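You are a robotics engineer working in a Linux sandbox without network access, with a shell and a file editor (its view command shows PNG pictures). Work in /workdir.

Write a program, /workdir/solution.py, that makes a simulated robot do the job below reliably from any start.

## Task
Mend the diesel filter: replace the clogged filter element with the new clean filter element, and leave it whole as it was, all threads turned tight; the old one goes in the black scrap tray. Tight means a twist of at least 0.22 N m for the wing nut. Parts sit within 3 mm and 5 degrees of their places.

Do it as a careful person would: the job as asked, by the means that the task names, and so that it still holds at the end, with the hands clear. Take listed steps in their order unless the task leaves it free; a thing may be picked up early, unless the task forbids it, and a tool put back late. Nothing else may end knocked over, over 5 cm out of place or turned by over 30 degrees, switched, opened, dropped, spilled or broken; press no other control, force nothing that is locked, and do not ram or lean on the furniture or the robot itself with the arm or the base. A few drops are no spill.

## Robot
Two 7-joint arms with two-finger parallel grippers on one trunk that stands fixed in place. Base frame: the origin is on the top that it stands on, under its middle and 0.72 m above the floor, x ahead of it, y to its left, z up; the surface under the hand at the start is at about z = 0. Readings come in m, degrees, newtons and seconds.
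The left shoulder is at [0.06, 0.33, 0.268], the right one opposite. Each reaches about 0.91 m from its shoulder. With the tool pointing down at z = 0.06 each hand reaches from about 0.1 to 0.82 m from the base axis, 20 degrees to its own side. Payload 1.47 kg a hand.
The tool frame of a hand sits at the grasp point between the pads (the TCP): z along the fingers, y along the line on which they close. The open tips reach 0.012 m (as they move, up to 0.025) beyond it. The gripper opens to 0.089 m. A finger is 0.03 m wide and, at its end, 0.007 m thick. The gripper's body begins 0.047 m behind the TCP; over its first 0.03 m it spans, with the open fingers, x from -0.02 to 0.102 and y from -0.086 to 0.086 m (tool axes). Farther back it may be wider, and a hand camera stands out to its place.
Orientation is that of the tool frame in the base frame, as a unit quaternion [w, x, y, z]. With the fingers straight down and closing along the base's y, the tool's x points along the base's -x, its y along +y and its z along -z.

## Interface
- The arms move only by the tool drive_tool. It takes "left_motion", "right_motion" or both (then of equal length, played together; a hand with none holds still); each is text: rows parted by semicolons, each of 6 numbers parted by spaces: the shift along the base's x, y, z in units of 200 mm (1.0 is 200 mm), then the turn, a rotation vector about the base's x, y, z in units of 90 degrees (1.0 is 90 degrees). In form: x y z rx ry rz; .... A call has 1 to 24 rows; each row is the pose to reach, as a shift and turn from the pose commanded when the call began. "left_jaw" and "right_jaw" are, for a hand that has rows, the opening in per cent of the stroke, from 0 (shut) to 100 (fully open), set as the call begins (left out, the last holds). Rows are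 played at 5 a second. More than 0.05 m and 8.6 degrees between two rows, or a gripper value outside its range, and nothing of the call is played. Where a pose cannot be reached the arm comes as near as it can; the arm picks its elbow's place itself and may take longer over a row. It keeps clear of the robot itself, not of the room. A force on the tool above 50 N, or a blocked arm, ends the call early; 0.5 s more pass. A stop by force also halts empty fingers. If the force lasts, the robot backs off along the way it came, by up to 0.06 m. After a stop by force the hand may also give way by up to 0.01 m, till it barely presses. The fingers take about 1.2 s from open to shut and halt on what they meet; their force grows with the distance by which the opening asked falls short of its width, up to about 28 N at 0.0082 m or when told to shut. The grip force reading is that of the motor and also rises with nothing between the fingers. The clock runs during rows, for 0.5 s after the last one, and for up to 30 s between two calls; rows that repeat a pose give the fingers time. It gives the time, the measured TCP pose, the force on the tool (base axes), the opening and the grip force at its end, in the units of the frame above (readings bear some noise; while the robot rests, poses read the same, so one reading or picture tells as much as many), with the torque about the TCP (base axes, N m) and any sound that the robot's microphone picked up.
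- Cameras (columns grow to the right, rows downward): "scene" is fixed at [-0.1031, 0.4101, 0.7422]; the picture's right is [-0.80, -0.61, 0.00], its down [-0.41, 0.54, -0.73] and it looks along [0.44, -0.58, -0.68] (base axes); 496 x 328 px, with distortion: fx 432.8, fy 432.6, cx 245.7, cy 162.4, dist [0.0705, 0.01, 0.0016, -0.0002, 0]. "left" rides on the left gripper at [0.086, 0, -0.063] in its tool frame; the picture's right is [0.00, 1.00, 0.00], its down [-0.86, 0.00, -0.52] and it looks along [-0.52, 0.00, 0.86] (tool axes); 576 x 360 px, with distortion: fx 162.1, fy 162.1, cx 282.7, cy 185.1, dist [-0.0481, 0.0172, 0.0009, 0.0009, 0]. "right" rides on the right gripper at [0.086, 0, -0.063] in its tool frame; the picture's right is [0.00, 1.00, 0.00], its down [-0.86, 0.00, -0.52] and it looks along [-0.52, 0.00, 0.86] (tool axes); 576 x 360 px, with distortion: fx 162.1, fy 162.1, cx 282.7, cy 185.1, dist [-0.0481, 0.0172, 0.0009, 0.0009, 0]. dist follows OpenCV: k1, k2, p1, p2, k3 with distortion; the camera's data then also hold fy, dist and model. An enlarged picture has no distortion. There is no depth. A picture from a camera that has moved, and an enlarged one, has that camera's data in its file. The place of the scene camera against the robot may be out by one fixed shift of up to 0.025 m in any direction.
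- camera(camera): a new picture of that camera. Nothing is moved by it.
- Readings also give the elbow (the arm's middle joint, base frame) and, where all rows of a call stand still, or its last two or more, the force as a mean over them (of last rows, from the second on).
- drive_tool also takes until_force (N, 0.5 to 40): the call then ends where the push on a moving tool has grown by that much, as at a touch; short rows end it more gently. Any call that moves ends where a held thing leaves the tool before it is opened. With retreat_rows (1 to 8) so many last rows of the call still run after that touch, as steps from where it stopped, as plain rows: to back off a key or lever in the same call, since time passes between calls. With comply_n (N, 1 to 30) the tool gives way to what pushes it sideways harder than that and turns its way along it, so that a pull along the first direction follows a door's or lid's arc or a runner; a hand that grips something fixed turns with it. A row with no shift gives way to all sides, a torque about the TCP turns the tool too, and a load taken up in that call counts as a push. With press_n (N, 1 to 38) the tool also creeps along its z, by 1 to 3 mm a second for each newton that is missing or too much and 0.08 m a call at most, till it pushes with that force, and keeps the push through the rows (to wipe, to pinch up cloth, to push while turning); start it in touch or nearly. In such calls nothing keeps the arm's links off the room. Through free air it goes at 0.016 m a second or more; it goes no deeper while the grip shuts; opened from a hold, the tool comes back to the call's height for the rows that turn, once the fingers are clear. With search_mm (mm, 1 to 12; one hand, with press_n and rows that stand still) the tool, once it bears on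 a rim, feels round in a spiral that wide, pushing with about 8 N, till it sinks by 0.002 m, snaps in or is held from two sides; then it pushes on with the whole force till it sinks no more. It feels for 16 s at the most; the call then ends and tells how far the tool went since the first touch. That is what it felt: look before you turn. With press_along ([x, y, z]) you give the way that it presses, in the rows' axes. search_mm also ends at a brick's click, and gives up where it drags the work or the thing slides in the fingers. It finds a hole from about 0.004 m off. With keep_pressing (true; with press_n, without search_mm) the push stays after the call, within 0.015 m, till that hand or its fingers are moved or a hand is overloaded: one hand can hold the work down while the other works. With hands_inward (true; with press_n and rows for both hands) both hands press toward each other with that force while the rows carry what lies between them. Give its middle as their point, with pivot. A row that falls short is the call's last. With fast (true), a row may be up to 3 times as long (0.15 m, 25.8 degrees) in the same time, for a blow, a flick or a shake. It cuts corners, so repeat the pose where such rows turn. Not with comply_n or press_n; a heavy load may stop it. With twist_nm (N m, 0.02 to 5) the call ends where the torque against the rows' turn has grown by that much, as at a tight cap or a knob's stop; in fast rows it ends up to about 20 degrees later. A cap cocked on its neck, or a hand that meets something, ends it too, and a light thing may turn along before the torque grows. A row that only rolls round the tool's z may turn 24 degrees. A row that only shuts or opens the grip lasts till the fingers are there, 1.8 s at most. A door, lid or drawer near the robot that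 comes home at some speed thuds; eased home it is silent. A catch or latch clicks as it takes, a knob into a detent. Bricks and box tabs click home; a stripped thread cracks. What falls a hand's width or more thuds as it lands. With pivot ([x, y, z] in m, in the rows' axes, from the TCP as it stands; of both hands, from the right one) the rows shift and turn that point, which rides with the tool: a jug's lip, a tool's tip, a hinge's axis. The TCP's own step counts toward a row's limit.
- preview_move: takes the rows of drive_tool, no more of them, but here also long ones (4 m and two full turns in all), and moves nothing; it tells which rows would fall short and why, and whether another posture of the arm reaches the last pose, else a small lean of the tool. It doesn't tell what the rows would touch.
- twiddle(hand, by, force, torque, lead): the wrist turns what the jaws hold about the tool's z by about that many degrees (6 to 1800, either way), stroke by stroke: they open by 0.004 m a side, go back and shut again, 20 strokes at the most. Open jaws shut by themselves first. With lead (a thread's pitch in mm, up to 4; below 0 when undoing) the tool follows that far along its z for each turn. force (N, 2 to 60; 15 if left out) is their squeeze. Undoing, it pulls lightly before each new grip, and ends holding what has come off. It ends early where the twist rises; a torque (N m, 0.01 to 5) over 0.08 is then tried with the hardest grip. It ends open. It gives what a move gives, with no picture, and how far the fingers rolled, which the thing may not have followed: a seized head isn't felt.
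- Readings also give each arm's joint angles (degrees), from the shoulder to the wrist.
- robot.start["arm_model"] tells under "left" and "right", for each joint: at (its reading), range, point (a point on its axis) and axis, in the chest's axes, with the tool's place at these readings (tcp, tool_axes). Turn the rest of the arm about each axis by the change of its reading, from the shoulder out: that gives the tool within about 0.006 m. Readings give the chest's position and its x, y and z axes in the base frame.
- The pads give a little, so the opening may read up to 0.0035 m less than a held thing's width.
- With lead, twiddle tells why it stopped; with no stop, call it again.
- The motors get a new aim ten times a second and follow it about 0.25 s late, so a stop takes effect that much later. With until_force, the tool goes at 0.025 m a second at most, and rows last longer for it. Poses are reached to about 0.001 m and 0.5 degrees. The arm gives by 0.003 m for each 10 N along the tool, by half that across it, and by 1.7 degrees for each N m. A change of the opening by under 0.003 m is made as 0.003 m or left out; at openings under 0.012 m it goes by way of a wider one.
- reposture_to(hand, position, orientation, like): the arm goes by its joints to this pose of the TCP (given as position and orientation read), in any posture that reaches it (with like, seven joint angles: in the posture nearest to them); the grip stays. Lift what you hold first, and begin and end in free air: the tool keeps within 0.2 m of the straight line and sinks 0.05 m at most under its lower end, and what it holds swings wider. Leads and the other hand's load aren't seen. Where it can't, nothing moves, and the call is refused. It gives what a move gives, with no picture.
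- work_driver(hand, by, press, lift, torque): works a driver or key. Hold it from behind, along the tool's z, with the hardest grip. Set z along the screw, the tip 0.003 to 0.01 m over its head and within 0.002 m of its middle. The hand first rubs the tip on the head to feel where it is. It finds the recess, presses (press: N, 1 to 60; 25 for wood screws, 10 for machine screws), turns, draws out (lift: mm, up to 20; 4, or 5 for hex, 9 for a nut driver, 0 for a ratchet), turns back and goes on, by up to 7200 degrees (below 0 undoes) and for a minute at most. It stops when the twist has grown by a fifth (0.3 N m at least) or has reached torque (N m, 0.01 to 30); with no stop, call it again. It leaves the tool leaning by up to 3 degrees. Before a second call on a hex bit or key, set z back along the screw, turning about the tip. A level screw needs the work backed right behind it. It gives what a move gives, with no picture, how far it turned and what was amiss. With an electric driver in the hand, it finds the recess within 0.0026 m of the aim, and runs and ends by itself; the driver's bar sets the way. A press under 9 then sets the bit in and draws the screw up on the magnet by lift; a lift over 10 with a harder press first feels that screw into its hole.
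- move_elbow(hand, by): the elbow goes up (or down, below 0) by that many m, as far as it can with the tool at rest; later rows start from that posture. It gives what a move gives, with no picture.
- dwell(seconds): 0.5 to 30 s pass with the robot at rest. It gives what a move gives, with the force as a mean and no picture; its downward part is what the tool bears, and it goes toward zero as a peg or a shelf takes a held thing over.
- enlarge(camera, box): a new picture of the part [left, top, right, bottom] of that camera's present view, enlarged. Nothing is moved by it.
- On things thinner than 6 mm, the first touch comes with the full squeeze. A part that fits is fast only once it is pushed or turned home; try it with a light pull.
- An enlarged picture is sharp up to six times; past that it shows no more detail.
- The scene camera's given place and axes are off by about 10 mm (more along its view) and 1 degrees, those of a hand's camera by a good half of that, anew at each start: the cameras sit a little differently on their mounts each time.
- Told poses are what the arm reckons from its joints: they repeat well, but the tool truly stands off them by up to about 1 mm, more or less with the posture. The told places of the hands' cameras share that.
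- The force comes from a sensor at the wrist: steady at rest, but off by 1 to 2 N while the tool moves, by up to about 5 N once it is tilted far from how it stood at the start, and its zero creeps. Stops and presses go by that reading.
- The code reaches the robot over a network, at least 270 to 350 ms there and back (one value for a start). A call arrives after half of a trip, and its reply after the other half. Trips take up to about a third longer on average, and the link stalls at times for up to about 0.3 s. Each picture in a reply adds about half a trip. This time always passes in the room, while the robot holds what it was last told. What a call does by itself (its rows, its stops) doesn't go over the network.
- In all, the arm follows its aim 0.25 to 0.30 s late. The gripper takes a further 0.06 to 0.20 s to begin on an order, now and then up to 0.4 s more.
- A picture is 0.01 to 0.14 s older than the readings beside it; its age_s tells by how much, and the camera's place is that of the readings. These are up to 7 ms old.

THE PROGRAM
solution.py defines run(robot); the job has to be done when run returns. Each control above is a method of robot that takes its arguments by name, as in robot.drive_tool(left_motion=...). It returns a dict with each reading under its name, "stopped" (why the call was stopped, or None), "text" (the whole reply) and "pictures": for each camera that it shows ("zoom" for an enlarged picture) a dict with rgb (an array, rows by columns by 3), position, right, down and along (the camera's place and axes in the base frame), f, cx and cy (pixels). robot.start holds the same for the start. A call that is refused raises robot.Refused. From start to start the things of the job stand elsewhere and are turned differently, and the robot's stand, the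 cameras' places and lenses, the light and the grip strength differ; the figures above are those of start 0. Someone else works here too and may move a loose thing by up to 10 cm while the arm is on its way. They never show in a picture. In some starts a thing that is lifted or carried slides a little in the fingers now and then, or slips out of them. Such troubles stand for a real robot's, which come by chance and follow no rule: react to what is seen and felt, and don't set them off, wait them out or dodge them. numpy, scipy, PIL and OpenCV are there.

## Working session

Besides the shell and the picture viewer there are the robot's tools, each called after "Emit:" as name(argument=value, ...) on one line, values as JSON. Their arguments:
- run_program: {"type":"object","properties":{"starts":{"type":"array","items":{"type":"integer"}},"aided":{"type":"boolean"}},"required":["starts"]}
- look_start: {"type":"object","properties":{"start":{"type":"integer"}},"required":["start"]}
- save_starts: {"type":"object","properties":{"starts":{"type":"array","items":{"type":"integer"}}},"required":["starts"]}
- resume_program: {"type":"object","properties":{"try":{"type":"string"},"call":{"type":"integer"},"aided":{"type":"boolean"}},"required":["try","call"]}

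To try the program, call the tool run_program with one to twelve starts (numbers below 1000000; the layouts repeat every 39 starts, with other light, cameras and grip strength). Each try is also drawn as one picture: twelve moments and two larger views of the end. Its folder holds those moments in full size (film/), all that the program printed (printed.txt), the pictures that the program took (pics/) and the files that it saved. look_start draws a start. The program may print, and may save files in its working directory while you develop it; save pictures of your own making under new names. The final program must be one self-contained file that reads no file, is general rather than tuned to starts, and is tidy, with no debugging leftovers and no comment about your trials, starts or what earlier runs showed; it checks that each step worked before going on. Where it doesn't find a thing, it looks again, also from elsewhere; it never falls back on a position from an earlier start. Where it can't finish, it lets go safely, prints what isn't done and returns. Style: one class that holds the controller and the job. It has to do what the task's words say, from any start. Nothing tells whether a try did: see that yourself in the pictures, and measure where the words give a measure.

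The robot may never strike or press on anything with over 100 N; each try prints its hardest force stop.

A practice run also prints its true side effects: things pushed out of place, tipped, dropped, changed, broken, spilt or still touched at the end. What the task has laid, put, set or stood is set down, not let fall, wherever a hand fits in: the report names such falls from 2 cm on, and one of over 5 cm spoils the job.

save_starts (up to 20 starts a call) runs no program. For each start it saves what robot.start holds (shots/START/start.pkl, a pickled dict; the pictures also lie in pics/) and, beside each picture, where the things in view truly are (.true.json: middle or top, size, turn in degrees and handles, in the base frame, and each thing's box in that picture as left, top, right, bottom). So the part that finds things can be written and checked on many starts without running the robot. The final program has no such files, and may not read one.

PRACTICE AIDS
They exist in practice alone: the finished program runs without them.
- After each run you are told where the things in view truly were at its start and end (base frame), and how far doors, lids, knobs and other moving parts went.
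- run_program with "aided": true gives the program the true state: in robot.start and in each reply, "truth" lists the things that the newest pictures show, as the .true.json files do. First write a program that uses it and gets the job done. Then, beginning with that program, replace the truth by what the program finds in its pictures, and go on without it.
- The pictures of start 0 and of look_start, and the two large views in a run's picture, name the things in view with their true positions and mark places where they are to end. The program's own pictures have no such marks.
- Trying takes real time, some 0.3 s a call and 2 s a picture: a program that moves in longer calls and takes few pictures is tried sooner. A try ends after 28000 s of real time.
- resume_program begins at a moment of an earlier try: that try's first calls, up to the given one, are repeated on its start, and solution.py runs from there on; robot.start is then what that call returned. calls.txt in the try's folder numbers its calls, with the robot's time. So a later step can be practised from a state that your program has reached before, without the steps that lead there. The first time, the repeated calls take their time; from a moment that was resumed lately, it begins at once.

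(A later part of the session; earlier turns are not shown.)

Emit:
run_program(starts=[0,3,4,5,7,8,10,15,16,21,29,36], aided=true)

```text
start 0: the program ran to its end; ended at 933 s after 443 calls; force stops 0; side effects: ff nut is still touched; picture: runs/022_start0/film.png
truly, at the start (base frame, m): filter bowl middle [0.197, 0.002, 0.076], turned -107.0 degrees; clean filter element middle [0.344, 0.205, 0.038], turned 158.0 degrees; filter lid middle [0.197, 0.002, 0.091], turned -107.0 degrees; wing nut middle [0.197, 0.002, 0.147], turned -107.0 degrees; scrap top [0.273, -0.27, 0.004], turned -109.0 degrees; leaflet middle [0.632, -0.092, 0.133], turned -88.0 degrees; black scrap tray middle [0.273, -0.27, 0.02], turned -109.0 degrees
truly, at the end (base frame, m): filter bowl middle [0.197, 0.002, 0.076], turned -107.0 degrees; clean filter element middle [0.344, 0.205, 0.038], turned 158.0 degrees; filter lid middle [0.197, 0.002, 0.091], turned -107.0 degrees; wing nut middle [0.409, 0.019, 0.011], turned 134.0 degrees; scrap top [0.273, -0.27, 0.004], turned -109.0 degrees; leaflet middle [0.632, -0.092, 0.133], turned -88.0 degrees; black scrap tray middle [0.273, -0.27, 0.02], turned -109.0 degrees

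start 3: the program ran to its end; ended at 580 s after 298 calls; force stops 0; side effects: none; picture: runs/022_start3/film.png
truly, at the start (base frame, m): filter bowl middle [0.196, -0.031, 0.076], turned -140.0 degrees; clean filter element middle [0.286, 0.177, 0.038], turned -66.0 degrees; filter lid middle [0.196, -0.031, 0.091], turned -140.0 degrees; wing nut middle [0.196, -0.031, 0.147], turned -140.0 degrees; scrap top [0.249, -0.294, 0.004], turned -85.0 degrees; black scrap tray middle [0.249, -0.294, 0.02], turned -85.0 degrees; leaflet middle [0.623, -0.004, 0.133], turned -75.0 degrees
truly, at the end (base frame, m): filter bowl middle [0.196, -0.031, 0.076], turned -140.0 degrees; clean filter element middle [0.286, 0.177, 0.038], turned -66.0 degrees; filter lid middle [0.196, -0.031, 0.091], turned -140.0 degrees; wing nut middle [0.24, -0.162, 0.012], turned 64.0 degrees; scrap top [0.249, -0.294, 0.004], turned -85.0 degrees; black scrap tray middle [0.249, -0.294, 0.02], turned -85.0 degrees; leaflet middle [0.623, -0.004, 0.133], turned -75.0 degrees

start 4: the program ran to its end; ended at 623 s after 325 calls; force stops 0; side effects: ff nut is still touched; picture: runs/022_start4/film.png
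truly, at the start (base frame, m): filter bowl middle [0.162, 0.014, 0.076], turned -106.0 degrees; clean filter element middle [0.347, 0.088, 0.038], turned -55.0 degrees; filter lid middle [0.162, 0.014, 0.091], turned -106.0 degrees; wing nut middle [0.162, 0.014, 0.147], turned -106.0 degrees; scrap top [0.369, -0.241, 0.004], turned -99.0 degrees; black scrap tray middle [0.369, -0.241, 0.02], turned -99.0 degrees; leaflet middle [0.63, 0.038, 0.133], turned -106.0 degrees
truly, at the end (base frame, m): filter bowl middle [0.162, 0.014, 0.076], turned -106.0 degrees; clean filter element middle [0.323, 0.057, 0.038], turned -52.0 degrees; filter lid middle [0.162, 0.014, 0.091], turned -106.0 degrees; wing nut middle [0.292, 0.12, 0.023], turned 152.0 degrees; scrap top [0.369, -0.241, 0.004], turned -99.0 degrees; leaflet middle [0.63, 0.038, 0.133], turned -106.0 degrees; black scrap tray middle [0.369, -0.241, 0.02], turned -99.0 degrees

start 5: the program ran to its end; ended at 396 s after 219 calls; force stops 0; side effects: none; picture: runs/022_start5/film.png
truly, at the start (base frame, m): filter bowl middle [0.196, -0.139, 0.076], turned -92.0 degrees; clean filter element middle [0.215, 0.03, 0.038], turned -29.0 degrees; filter lid middle [0.196, -0.139, 0.091], turned -92.0 degrees; wing nut middle [0.196, -0.139, 0.147], turned -92.0 degrees; scrap top [0.319, -0.341, 0.004], turned -60.0 degrees; leaflet middle [0.586, -0.134, 0.133], turned -76.0 degrees; black scrap tray middle [0.319, -0.341, 0.02], turned -60.0 degrees
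truly, at the end (base frame, m): filter bowl middle [0.196, -0.139, 0.076], turned -92.0 degrees; clean filter element middle [0.215, 0.03, 0.038], turned -29.0 degrees; brass clamp cup middle [0.196, -0.139, 0.105], turned -92.0 degrees; filter lid middle [0.468, 0.087, 0.036], turned -110.0 degrees; wing nut middle [0.34, 0.011, 0.012], turned -140.0 degrees; clogged filter element middle [0.196, -0.139, 0.06], turned -92.0 degrees; scrap top [0.319, -0.341, 0.004], turned -60.0 degrees

start 7: the program ran to its end; ended at 406 s after 217 calls; force stops 0; side effects: ff nut is still touched; picture: runs/022_start7/film.png
truly, at the start (base frame, m): filter bowl middle [0.236, -0.167, 0.076], turned -5.0 degrees; clean filter element middle [0.196, 0.006, 0.038], turned 75.0 degrees; filter lid middle [0.236, -0.167, 0.091], turned -5.0 degrees; wing nut middle [0.236, -0.167, 0.147], turned -5.0 degrees; scrap top [0.325, -0.495, 0.004], turned -119.0 degrees; leaflet middle [0.583, -0.311, 0.133], turned -106.0 degrees; black scrap tray middle [0.325, -0.495, 0.02], turned -119.0 degrees
truly, at the end (base frame, m): filter bowl middle [0.235, -0.167, 0.076], turned -5.0 degrees; clean filter element middle [0.196, 0.006, 0.038], turned 75.0 degrees; filter lid middle [0.235, -0.167, 0.091], turned -5.0 degrees; wing nut middle [0.235, -0.167, 0.154], turned -68.0 degrees; scrap top [0.325, -0.495, 0.004], turned -119.0 degrees; black scrap tray middle [0.325, -0.495, 0.02], turned -119.0 degrees; leaflet middle [0.583, -0.311, 0.133], turned -106.0 degrees

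start 8: the program ran to its end; ended at 590 s after 287 calls; force stops 0; side effects: pressed on wall w with the arm or base; picture: runs/022_start8/film.png
truly, at the start (base frame, m): filter bowl middle [0.195, 0.075, 0.076], turned -64.0 degrees; clean filter element middle [0.37, 0.116, 0.038], turned 147.0 degrees; filter lid middle [0.195, 0.075, 0.091], turned -64.0 degrees; wing nut middle [0.195, 0.075, 0.147], turned -64.0 degrees; scrap top [0.222, -0.18, 0.004], turned -60.0 degrees; leaflet middle [0.588, 0.024, 0.133], turned -109.0 degrees; black scrap tray middle [0.222, -0.18, 0.02], turned -60.0 degrees
truly, at the end (base frame, m): filter bowl middle [0.195, 0.075, 0.076], turned -64.0 degrees; clean filter element middle [0.37, 0.116, 0.038], turned 147.0 degrees; brass clamp cup middle [0.309, -0.419, 0.008], turned -60.0 degrees; filter lid middle [0.4, -0.26, 0.045], turned -115.0 degrees; wing nut middle [0.341, -0.049, 0.012], turned -141.0 degrees; clogged filter element middle [0.195, 0.075, 0.06], turned -64.0 degrees; scrap top [0.222, -0.18, 0.004], turned -60.0 degrees; black scrap tray middle [0.222, -0.18, 0.02], turned -60.0 degrees

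start 10: the program ran to its end; ended at 526 s after 261 calls; force stops 0; side effects: ff element is still touched; picture: runs/022_start10/film.png
truly, at the start (base frame, m): filter bowl middle [0.178, -0.041, 0.076], turned -82.0 degrees; clean filter element middle [0.267, 0.15, 0.038], turned -166.0 degrees; filter lid middle [0.178, -0.041, 0.091], turned -82.0 degrees; wing nut middle [0.178, -0.041, 0.147], turned -82.0 degrees; scrap top [0.23, -0.233, 0.004], turned -80.0 degrees; leaflet middle [0.551, -0.128, 0.133], turned -93.0 degrees; black scrap tray middle [0.23, -0.233, 0.02], turned -80.0 degrees
truly, at the end (base frame, m): filter bowl middle [0.178, -0.041, 0.076], turned -82.0 degrees; clean filter element middle [0.267, 0.153, 0.037], turned -166.0 degrees; brass clamp cup middle [0.319, 0.047, 0.014], turned 152.0 degrees; filter lid middle [0.351, -0.39, 0.045], turned -170.0 degrees; wing nut middle [0.361, 0.049, 0.012], turned 9.0 degrees; clogged filter element middle [0.178, -0.041, 0.06], turned -82.0 degrees; scrap top [0.23, -0.233, 0.004], turned -80.0 degrees; leaflet middle [0.551, -0.128, 0.133], turned -93.0 degrees; black scrap tray middle [0.23, -0.233, 0.02], turned -80.0 degrees

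start 15: the program ran to its end; ended at 556 s after 293 calls; force stops 0; side effects: ff cup is still touched; pressed on wall w with the arm or base; picture: runs/022_start15/film.png
truly, at the start (base frame, m): filter bowl middle [0.171, -0.006, 0.076], turned -134.0 degrees; clean filter element middle [0.335, 0.15, 0.038], turned 2.0 degrees; filter lid middle [0.171, -0.006, 0.091], turned -134.0 degrees; wing nut middle [0.171, -0.006, 0.147], turned -134.0 degrees; scrap top [0.254, -0.297, 0.004], turned -94.0 degrees; leaflet middle [0.571, 0.079, 0.133], turned -96.0 degrees; black scrap tray middle [0.254, -0.297, 0.02], turned -94.0 degrees
truly, at the end (base frame, m): filter bowl middle [0.171, -0.006, 0.076], turned -134.0 degrees; clean filter element middle [0.335, 0.15, 0.038], turned 2.0 degrees; brass clamp cup middle [0.489, -0.227, 0.082], turned -45.0 degrees; filter lid middle [0.36, 0.041, 0.045], turned -164.0 degrees; wing nut middle [0.278, -0.062, 0.009], turned -72.0 degrees; clogged filter element middle [0.171, -0.006, 0.06], turned -134.0 degrees; scrap top [0.254, -0.297, 0.004], turned -94.0 degrees; black scrap tray middle [0.254, -0.297, 0.02], turned -94.0 degrees; leaflet middle [0.571, 0.079, 0.133], turned -96.0 degrees

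start 16: the program ran to its end; ended at 170 s after 102 calls; force stops 0; side effects: none; picture: runs/022_start16/film.png
truly, at the start (base frame, m): filter bowl middle [0.291, -0.255, 0.076], turned -135.0 degrees; clean filter element middle [0.221, -0.08, 0.038], turned -107.0 degrees; filter lid middle [0.291, -0.255, 0.091], turned -135.0 degrees; wing nut middle [0.291, -0.255, 0.147], turned -135.0 degrees; scrap top [0.236, -0.474, 0.004], turned -81.0 degrees; leaflet middle [0.629, -0.318, 0.133], turned -95.0 degrees; black scrap tray middle [0.236, -0.474, 0.02], turned -81.0 degrees
truly, at the end (base frame, m): filter bowl middle [0.291, -0.255, 0.076], turned -135.0 degrees; clean filter element middle [0.44, -0.345, 0.027], turned -80.0 degrees; filter lid middle [0.291, -0.255, 0.091], turned -135.0 degrees; wing nut middle [0.291, -0.255, 0.147], turned -134.0 degrees; scrap top [0.236, -0.474, 0.004], turned -81.0 degrees

start 21: the program ran to its end; ended at 483 s after 261 calls; force stops 0; side effects: none; picture: runs/022_start21/film.png
truly, at the start (base frame, m): filter bowl middle [0.181, -0.02, 0.076], turned -89.0 degrees; clean filter element middle [0.199, 0.153, 0.038], turned 100.0 degrees; filter lid middle [0.181, -0.02, 0.091], turned -89.0 degrees; wing nut middle [0.181, -0.02, 0.147], turned -89.0 degrees; scrap top [0.252, -0.232, 0.004], turned -118.0 degrees; leaflet middle [0.517, -0.095, 0.133], turned -73.0 degrees; black scrap tray middle [0.252, -0.232, 0.02], turned -118.0 degrees
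truly, at the end (base frame, m): filter bowl middle [0.181, -0.02, 0.076], turned -89.0 degrees; clean filter element middle [0.319, 0.118, 0.027], turned 111.0 degrees; brass clamp cup middle [0.301, -0.451, 0.008], turned -179.0 degrees; filter lid middle [0.311, 0.18, 0.045], turned -99.0 degrees; wing nut middle [0.4, -0.37, 0.012], turned -180.0 degrees; clogged filter element middle [0.262, -0.214, 0.042], turned -130.0 degrees; scrap top [0.252, -0.232, 0.004], turned -118.0 degrees; leaflet middle [0.517, -0.095, 0.133], turned -73.0 degrees; black scrap tray middle [0.252, -0.232, 0.02], turned -118.0 degrees

start 29: the program ran to its end; ended at 702 s after 423 calls; force stops 0; side effects: ff clogged was dropped, not set down; picture: runs/022_start29/film.png
truly, at the start (base frame, m): filter bowl middle [0.221, 0.056, 0.076], turned -108.0 degrees; clean filter element middle [0.406, 0.138, 0.038], turned 87.0 degrees; filter lid middle [0.221, 0.056, 0.091], turned -108.0 degrees; wing nut middle [0.221, 0.056, 0.147], turned -108.0 degrees; scrap top [0.206, -0.189, 0.004], turned -117.0 degrees; leaflet middle [0.692, -0.115, 0.133], turned -89.0 degrees
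truly, at the end (base frame, m): filter bowl middle [0.221, 0.056, 0.076], turned -108.0 degrees; clean filter element middle [0.406, 0.138, 0.038], turned 87.0 degrees; brass clamp cup middle [0.371, -0.32, 0.008], turned -180.0 degrees; filter lid middle [0.411, -0.15, 0.045], turned -159.0 degrees; wing nut middle [0.41, -0.019, 0.012], turned -140.0 degrees; clogged filter element middle [0.283, -0.09, 0.027], turned 29.0 degrees; scrap top [0.206, -0.189, 0.004], turned -117.0 degrees; leaflet middle [0.692, -0.115, 0.133], turned -89.0 degrees

start 36: the program ran to its end; ended at 819 s after 460 calls; force stops 0; side effects: none; picture: runs/022_start36/film.png
truly, at the start (base frame, m): filter bowl middle [0.26, -0.084, 0.076], turned 14.0 degrees; clean filter element middle [0.171, 0.045, 0.038], turned 155.0 degrees; filter lid middle [0.26, -0.084, 0.091], turned 14.0 degrees; wing nut middle [0.26, -0.084, 0.147], turned 14.0 degrees; scrap top [0.369, -0.273, 0.004], turned -74.0 degrees; leaflet middle [0.563, 0.142, 0.133], turned -45.0 degrees; black scrap tray middle [0.369, -0.273, 0.02], turned -74.0 degrees
truly, at the end (base frame, m): filter bowl middle [0.259, -0.084, 0.076], turned 14.0 degrees; clean filter element middle [0.171, 0.045, 0.038], turned 155.0 degrees; brass clamp cup middle [0.562, -0.2, 0.008], turned -36.0 degrees; filter lid middle [0.471, -0.09, 0.045], turned -16.0 degrees; wing nut middle [0.281, 0.12, 0.012], turned 60.0 degrees; clogged filter element middle [0.387, -0.27, 0.031], turned -75.0 degrees; scrap top [0.369, -0.273, 0.004], turned -74.0 degrees; black scrap tray middle [0.369, -0.273, 0.02], turned -74.0 degrees
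```

```bash
cd /workdir; for d in runs/022_*; do echo "== $d"; grep -E "FAIL|STOP|REFUSED|Error|END|DROP|LIES|RECOV|KEY" $d/log.txt | cut -c1-130 | sed 's/ p=\[.*//' ; done
```

```text
== runs/022_start0
 332 #180 DROP nut 2 [400.0 -10.0 0.0] -25
 334 #181 KEY heard thud
 334 #183 LIES nut ([0.302, -0.084, 0.009], 90, 35.0, '[105.7 -86.2 9.0]')
 370 #199   FAIL pick_up the fingers have missed their hold
 664 #327  FAIL put_on the wing nut does not come to its seat
 890 #422   FAIL pick_up the fingers have missed their hold
 911 #432   FAIL pick_up the fingers have missed their hold
 933 #443   FAIL pick_up the fingers have missed their hold
    s.attempt(s.fetch,name); s.say('RECOVERED')
    raise RuntimeError("the fingers have missed their hold")
RuntimeError: the fingers have missed their hold
END real 1006 cpu 76 elbow-wall 0.199 right pick_up 276 elbow-dev 0.103 right set_down 218
== runs/022_start10
 430 #213 DROP cup 0 [179.6 -35.9 0.0] 0
 434 #214 KEY heard thud
 434 #216 LIES cup ([0.319, 0.047, 0.014], 122, 152.0, '[141.2 88.6 14.0]')
 470 #233   FAIL pick_up the open fingers have met something
 484 #240   FAIL pick_up the open fingers have met something
 498 #247   FAIL pick_up the open fingers have met something
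 512 #254   FAIL pick_up the open fingers have met something
 526 #261   FAIL pick_up the open fingers have met something
    s.attempt(s.fetch,name); s.say('RECOVERED')
    raise RuntimeError("the open fingers have met something")
RuntimeError: the open fingers have met something
END real 660 cpu 24 elbow-wall 0.148 right calibrate_camera 23 elbow-dev 0.141 right set_down 169
== runs/022_start15
 293 #160    KEY heard thud
 293 #160    STOP stopped in row 15 (right hand): the held thing left the tool; the commanded pose is now the measured one
 293 #160    FAIL set_down the wing nut has slipped from the fingers
 410 #220 DROP cup 1 [247.8 40.0 0.0] 3.4440675779285668
 413 #221 KEY heard thud
 413 #223 LIES cup ([0.262, 0.046, 0.008], 180, 146.0, '[90.6 51.6 8.0]')
 452 #244    KEY the right forearm leant on something, up to 470 N 
 452 #244    KEY hardest press of base, trunk or arm so far 467 N
 452 #244    KEY stops so far 1
 452 #244    STOP stopped in row 12 (right hand): the arm was blocked (forearm on something outside); the commanded pose is now th
 452 #244    FAIL set_down stopped in row 12 (right hand): the arm was blocked (forearm on something outside); the commanded pose 
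 455 #246  KEY hardest press of base, trunk or arm so far 467 N
 455 #246  KEY stops so far 1
 458 #247    KEY hardest press of base, trunk or arm so far 467 N
 458 #247    KEY stops so far 1
 459 #248    KEY hardest press of base, trunk or arm so far 467 N
 459 #248    KEY stops so far 1
 464 #250    KEY hardest press of base, trunk or arm so far 467 N
 464 #250    KEY stops so far 1
 467 #251    KEY right hand out of reach, approached as far as the arm can row 6 (row 6: joint 5 at its end (1 is at the shoulder)
 467 #251    KEY hardest press of base, trunk or arm so far 467 N
 467 #251    KEY stops so far 1
 467 #251    FAIL set_down the arm could not follow its way
 471 #253  KEY hardest press of base, trunk or arm so far 467 N
 471 #253  KEY stops so far 1
 473 #254    KEY hardest press of base, trunk or arm so far 467 N
 473 #254    KEY stops so far 1
 476 #256    KEY hardest press of base, trunk or arm so far 467 N
 476 #256    KEY stops so far 1
 482 #258    KEY hardest press of base, trunk or arm so far 467 N
 482 #258    KEY stops so far 1
 487 #260    KEY hardest press of base, trunk or arm so far 467 N
 487 #260    KEY stops so far 1
 489 #261    KEY hardest press of base, trunk or arm so far 467 N
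 489 #261    KEY stops so far 1
 491 #262    KEY hardest press of base, trunk or arm so far 467 N
 491 #262    KEY stops so far 1
 492 #263    KEY hardest press of base, trunk or arm so far 467 N
 492 #263    KEY stops so far 1
 496 #265   KEY hardest press of base, trunk or arm so far 467 N
 496 #265   KEY stops so far 1
 500 #267   KEY the right forearm leant on something, up to 125 N 
 500 #267   KEY hardest press of base, trunk or arm so far 467 N
 500 #267   KEY stops so far 2
 500 #267   STOP stopped in row 6 (right hand): the arm was blocked (forearm on something outside); the commanded pose is now the 
 500 #267   FAIL pick_up stopped in row 6 (right hand): the arm was blocked (forearm on something outside); the commanded pose is 
 502 #268  KEY hardest press of base, trunk or arm so far 467 N
 502 #268  KEY stops so far 2
 504 #270  KEY hardest press of base, trunk or arm so far 467 N
 504 #270  KEY stops so far 2
 506 #271   KEY hardest press of base, trunk or arm so far 467 N
 506 #271   KEY stops so far 2
 512 #273   KEY hardest press of base, trunk or arm so far 467 N
 512 #273   KEY stops so far 2
 514 #274   KEY hardest press of base, trunk or arm so far 467 N
 514 #274   KEY stops so far 2
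 517 #276   KEY hardest press of base, trunk or arm so far 467 N
 517 #276   KEY stops so far 2
 520 #277   KEY hardest press of base, trunk or arm so far 467 N
 520 #277   KEY stops so far 2
 522 #278   KEY hardest press of base, trunk or arm so far 467 N
 522 #278   KEY stops so far 2
 524 #279   KEY hardest press of base, trunk or arm so far 467 N
 524 #279   KEY stops so far 2
 526 #280    KEY hardest press of base, trunk or arm so far 467 N
 526 #280    KEY stops so far 2
 532 #281    KEY hardest press of base, trunk or arm so far 467 N
 532 #281    KEY stops so far 2
 537 #283    KEY hardest press of base, trunk or arm so far 467 N
 537 #283    KEY stops so far 2
 542 #285    KEY hardest press of base, trunk or arm so far 467 N
 542 #285    KEY stops so far 2
 543 #286    KEY right hand out of reach, approached as far as the arm can row 1 (row 1: joint 7 at its end (1 is at the shoulder)
 543 #286    KEY hardest press of base, trunk or arm so far 467 N
 543 #286    KEY stops so far 2
 543 #286    FAIL set_down the arm could not follow its way
 547 #288  KEY hardest press of base, trunk or arm so far 467 N
 547 #288  KEY stops so far 2
 549 #289    KEY hardest press of base, trunk or arm so far 467 N
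 549 #289    KEY stops so far 2
 552 #291    KEY hardest press of base, trunk or arm so far 467 N
 552 #291    KEY stops so far 2
 556 #293    KEY the right forearm leant on something, up to 131 N 
 556 #293    KEY hardest press of base, trunk or arm so far 467 N
 556 #293    KEY stops so far 3
 556 #293    STOP stopped in row 8 (right hand): the arm was blocked (forearm on something outside); the commanded pose is now the
 556 #293    FAIL set_down stopped in row 8 (right hand): the arm was blocked (forearm on something outside); the commanded pose i
    s.attempt(s.fetch,name); s.say('RECOVERED')
    raise RuntimeError(stopped or "the arm could not follow its way")
RuntimeError: stopped in row 8 (right hand): the arm was blocked (forearm on something outside); the commanded pose is now the mea
END real 710 cpu 30 elbow-wall 0.115 right set_down 244 elbow-dev 0.305 right set_down 251
== runs/022_start16
  97 #58 DROP new 2 [460.0 -140.0 0.0] 25
 100 #59 KEY heard thud
 100 #61 LIES new ([0.47, -0.127, 0.038], 0, -139.0, '[179.1 127.5 38.0]')
 133 #79 RECOVERED
 143 #83 DROP new 1 [329.8 -240.8 0.0] 8.746323779455377
 146 #86 LIES new ([0.44, -0.345, 0.027], 90, -80.0, '[149.1 -90.5 27.0]')
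 157 #94   FAIL pick_up there is no room to take the clean element
 161 #96   FAIL pick_up there is no room to take the clean element
 164 #98   FAIL pick_up there is no room to take the clean element
 167 #100   FAIL pick_up there is no room to take the clean element
 170 #102   FAIL pick_up there is no room to take the clean element
    s.attempt(s.fetch,name); s.say('RECOVERED')
    raise RuntimeError(f"there is no room to take the {thing.label}")
RuntimeError: there is no room to take the clean element
END real 140 cpu 10 elbow-wall 0.372 right calibrate_camera 37 elbow-dev 0.13 right calibrate_camera 37
== runs/022_start21
 457 #242 DROP new 0 [184.7 -15.8 0.0] 0
 460 #245 LIES new ([0.319, 0.118, 0.027], 90, 111.0, '[138.6 138.0 27.0]')
 470 #253   FAIL pick_up there is no room to take the clean element
 475 #255   FAIL pick_up there is no room to take the clean element
 478 #257   FAIL pick_up there is no room to take the clean element
 480 #259   FAIL pick_up there is no room to take the clean element
 483 #261   FAIL pick_up there is no room to take the clean element
    s.attempt(s.fetch,name); s.say('RECOVERED')
    raise RuntimeError(f"there is no room to take the {thing.label}")
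RuntimeError: there is no room to take the clean element
END real 651 cpu 24 elbow-wall 0.205 right set_in_tray 218 elbow-dev 0.117 right set_down 195
== runs/022_start29
 441 #226 DROP old 0 [223.4 50.4 0.0] 0
 445 #227 KEY heard thud
 445 #229 LIES old ([0.283, -0.09, 0.027], 90, 29.0, '[61.5 -146.1 27.0]')
 489 #266  FAIL take_off the clogged element is not to be seen
 543 #306  FAIL take_off the clogged element is not to be seen
 595 #345  FAIL take_off the clogged element is not to be seen
 647 #384  FAIL take_off the clogged element is not to be seen
 698 #423  FAIL take_off the clogged element is not to be seen
    s.attempt(s.take_off,'old'); s.say('RECOVERED'); s.pick_up('old')
    raise RuntimeError(f"the {THINGS[name].label} is not to be seen")
RuntimeError: the clogged element is not to be seen
END real 860 cpu 68 elbow-wall 0.237 right set_in_tray 204 elbow-dev 0.084 right take_off 364
== runs/022_start3
 320 #170 DROP nut 0 [197.7 -36.1 0.0] 0
 324 #171 KEY heard thud
 324 #173 LIES nut None
 408 #218 RECOVERED
 418 #222 DROP nut 1 [223.2 -90.9 0.0] 4.79051298140834
 421 #223 KEY heard thud
 421 #225 LIES nut ([0.293, -0.12, 0.009], 90, 110.0, '[97.7 -88.9 9.0]')
 452 #240   STOP stopped in row 1 (left hand): the held thing left the tool; the commanded pose is now the measured one
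 452 #240   FAIL pick_up stopped in row 1 (left hand): the held thing left the tool; the commanded pose is now the measured one p=
 479 #252   FAIL pick_up the wing nut is not where it was
 539 #277   FAIL pick_up the fingers have missed their hold
 569 #292   FAIL pick_up the fingers have missed their hold
 579 #298   FAIL pick_up the wing nut is not where it was
    s.attempt(s.fetch,name); s.say('RECOVERED')
    raise RuntimeError(f"the {thing.label} is not where it was")
RuntimeError: the wing nut is not where it was
END real 691 cpu 47 elbow-wall 0.203 right unscrew_nut 42 elbow-dev 0.084 right calibrate_camera 26
== runs/022_start36
 476 #239 DROP old 2 [420.0 40.0 0.0] 25
 479 #240 KEY heard thud
 479 #242 LIES old ([0.381, 0.024, 0.038], 0, 40.0, '[121.9 107.7 38.0]')
 529 #267 RECOVERED
 558 #283 DROP old 1 [320.7 -49.2 0.0] 5.35426553082305
 561 #284 KEY heard thud
 561 #286 LIES old ([0.395, 0.015, 0.027], 90, 167.0, '[135.9 98.7 27.0]')
 614 #312    FAIL set_down the clogged element is not where it was
 664 #352  FAIL take_off the clogged element is not to be seen
 709 #379   FAIL pick_up the clogged element is not where it was
 761 #420  FAIL take_off the clogged element is not to be seen
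 815 #460  FAIL take_off the clogged element is not to be seen
    s.attempt(s.take_off,'old'); s.say('RECOVERED'); s.pick_up('old')
    raise RuntimeError(f"the {THINGS[name].label} is not to be seen")
RuntimeError: the clogged element is not to be seen
END real 980 cpu 60 elbow-wall 0.492 right calibrate_camera 37 elbow-dev 0.091 right take_off 339
== runs/022_start4
 327 #174 DROP nut 1 [184.9 80.2 0.0] 9.762437057077042
 330 #175 KEY heard thud
 330 #177 LIES nut ([0.301, 0.118, 0.009], 90, 139.0, '[139.3 104.6 9.0]')
 356 #189   FAIL pick_up the wing nut is not where it was
 447 #236   FAIL pick_up the wing nut is not where it was
 508 #271  FAIL put_on the wing nut is not to be seen
 578 #305   FAIL pick_up the wing nut is not where it was
 623 #325   FAIL pick_up the fingers have missed their hold
    s.attempt(s.fetch,name); s.say('RECOVERED')
    raise RuntimeError("the fingers have missed their hold")
RuntimeError: the fingers have missed their hold
END real 780 cpu 92 elbow-wall 0.238 right calibrate_camera 22 elbow-dev 0.074 right unscrew_nut 146
== runs/022_start5
 370 #201 DROP lid 2 [400.0 -150.0 0.0] 25
 373 #202 KEY heard thud
 373 #204 LIES lid ([0.464, 0.075, 0.036], 93, -110.0, '[267.7 213.8 36.0]')
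 383 #211   FAIL pick_up there is no room to take the lid
 388 #213   FAIL pick_up there is no room to take the lid
 391 #215   FAIL pick_up there is no room to take the lid
 393 #217   FAIL pick_up there is no room to take the lid
 396 #219   FAIL pick_up there is no room to take the lid
    s.attempt(s.fetch,name); s.say('RECOVERED')
    raise RuntimeError(f"there is no room to take the {thing.label}")
RuntimeError: there is no room to take the lid
END real 555 cpu 21 elbow-wall 0.215 right calibrate_camera 28 elbow-dev 0.162 right unscrew_nut 64
== runs/022_start7
 294 #159   REFUSED drive_tool drive_tool was refused: the rows must be a list of 1 to 24 entries
 294 #159   FAIL unscrew_nut drive_tool was refused: the rows must be a list of 1 to 24 entries
 324 #174   REFUSED drive_tool drive_tool was refused: the rows must be a list of 1 to 24 entries
 324 #174   FAIL unscrew_nut drive_tool was refused: the rows must be a list of 1 to 24 entries
 352 #187   REFUSED drive_tool drive_tool was refused: the rows must be a list of 1 to 24 entries
 352 #187   FAIL unscrew_nut drive_tool was refused: the rows must be a list of 1 to 24 entries
 379 #199   REFUSED drive_tool drive_tool was refused: the rows must be a list of 1 to 24 entries
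 379 #199   FAIL unscrew_nut drive_tool was refused: the rows must be a list of 1 to 24 entries
 406 #212   REFUSED drive_tool drive_tool was refused: the rows must be a list of 1 to 24 entries
 406 #212   FAIL unscrew_nut drive_tool was refused: the rows must be a list of 1 to 24 entries
    raise RuntimeError(f"{control} was refused: {refusal}") from refusal
RuntimeError: drive_tool was refused: the rows must be a list of 1 to 24 entries
END real 559 cpu 19 elbow-wall 0.309 right unscrew_nut 165 elbow-dev 0.125 right back_off 160
== runs/022_start8
 416 #203 DROP cup 2 [420.0 20.0 0.0] 25
 419 #204 KEY heard thud
 419 #206 LIES cup ([0.42, 0.007, 0.008], 0, -48.0, '[224.8 -67.5 8.0]')
 457 #225 RECOVERED
 466 #229 DROP cup 0 [198.3 79.7 0.0] 0
 470 #232 LIES cup ([0.301, 0.241, 0.014], 122, -38.0, '[105.8 166.5 14.0]')
 529 #258    KEY right hand out of reach, approached as far as the arm can row 6 (row 6: the arm would meet the robot's body; shor
 529 #258    FAIL set_down the arm could not follow its way
 545 #265    KEY right hand out of reach, approached as far as the arm can row 6 (row 6: the arm would meet the robot's body; shor
 545 #265    FAIL set_down the arm could not follow its way
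 575 #279   KEY the right forearm leant on something, up to 74 N 
 575 #279   KEY hardest press of base, trunk or arm so far 58 N
 575 #279   KEY stops so far 1
 575 #279   STOP stopped in row 7 (right hand): the arm was blocked (forearm on something outside); the commanded pose is now the 
 575 #279   FAIL pick_up stopped in row 7 (right hand): the arm was blocked (forearm on something outside); the commanded pose is 
 577 #280  KEY hardest press of base, trunk or arm so far 58 N
 577 #280  KEY stops so far 1
 580 #282  KEY hardest press of base, trunk or arm so far 58 N
 580 #282  KEY stops so far 1
 582 #283   KEY the right forearm leant on something, up to 72 N 
 582 #283   KEY hardest press of base, trunk or arm so far 58 N
 582 #283   KEY stops so far 2
 582 #283   STOP stopped in row 3 (right hand): the arm was blocked (forearm on something outside); the commanded pose is now the 
 582 #283   FAIL pick_up stopped in row 3 (right hand): the arm was blocked (forearm on something outside); the commanded pose is 
 584 #284  KEY hardest press of base, trunk or arm so far 58 N
 584 #284  KEY stops so far 2
 587 #286  KEY hardest press of base, trunk or arm so far 58 N
 587 #286  KEY stops so far 2
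 590 #287   KEY the right forearm leant on something, up to 227 N 
 590 #287   KEY hardest press of base, trunk or arm so far 208 N
 590 #287   KEY stops so far 3
 590 #287   STOP stopped in row 3 (right hand): the arm was blocked (forearm on something outside); the commanded pose is now the 
 590 #287   FAIL pick_up stopped in row 3 (right hand): the arm was blocked (forearm on something outside); the commanded pose is 
    s.attempt(s.fetch,name); s.say('RECOVERED')
    raise RuntimeError(stopped or "the arm could not follow its way")
RuntimeError: stopped in row 3 (right hand): the arm was blocked (forearm on something outside); the commanded pose is now the mea
END real 734 cpu 24 elbow-wall 0.095 right back_off 280 elbow-dev 0.305 right set_down 258
```

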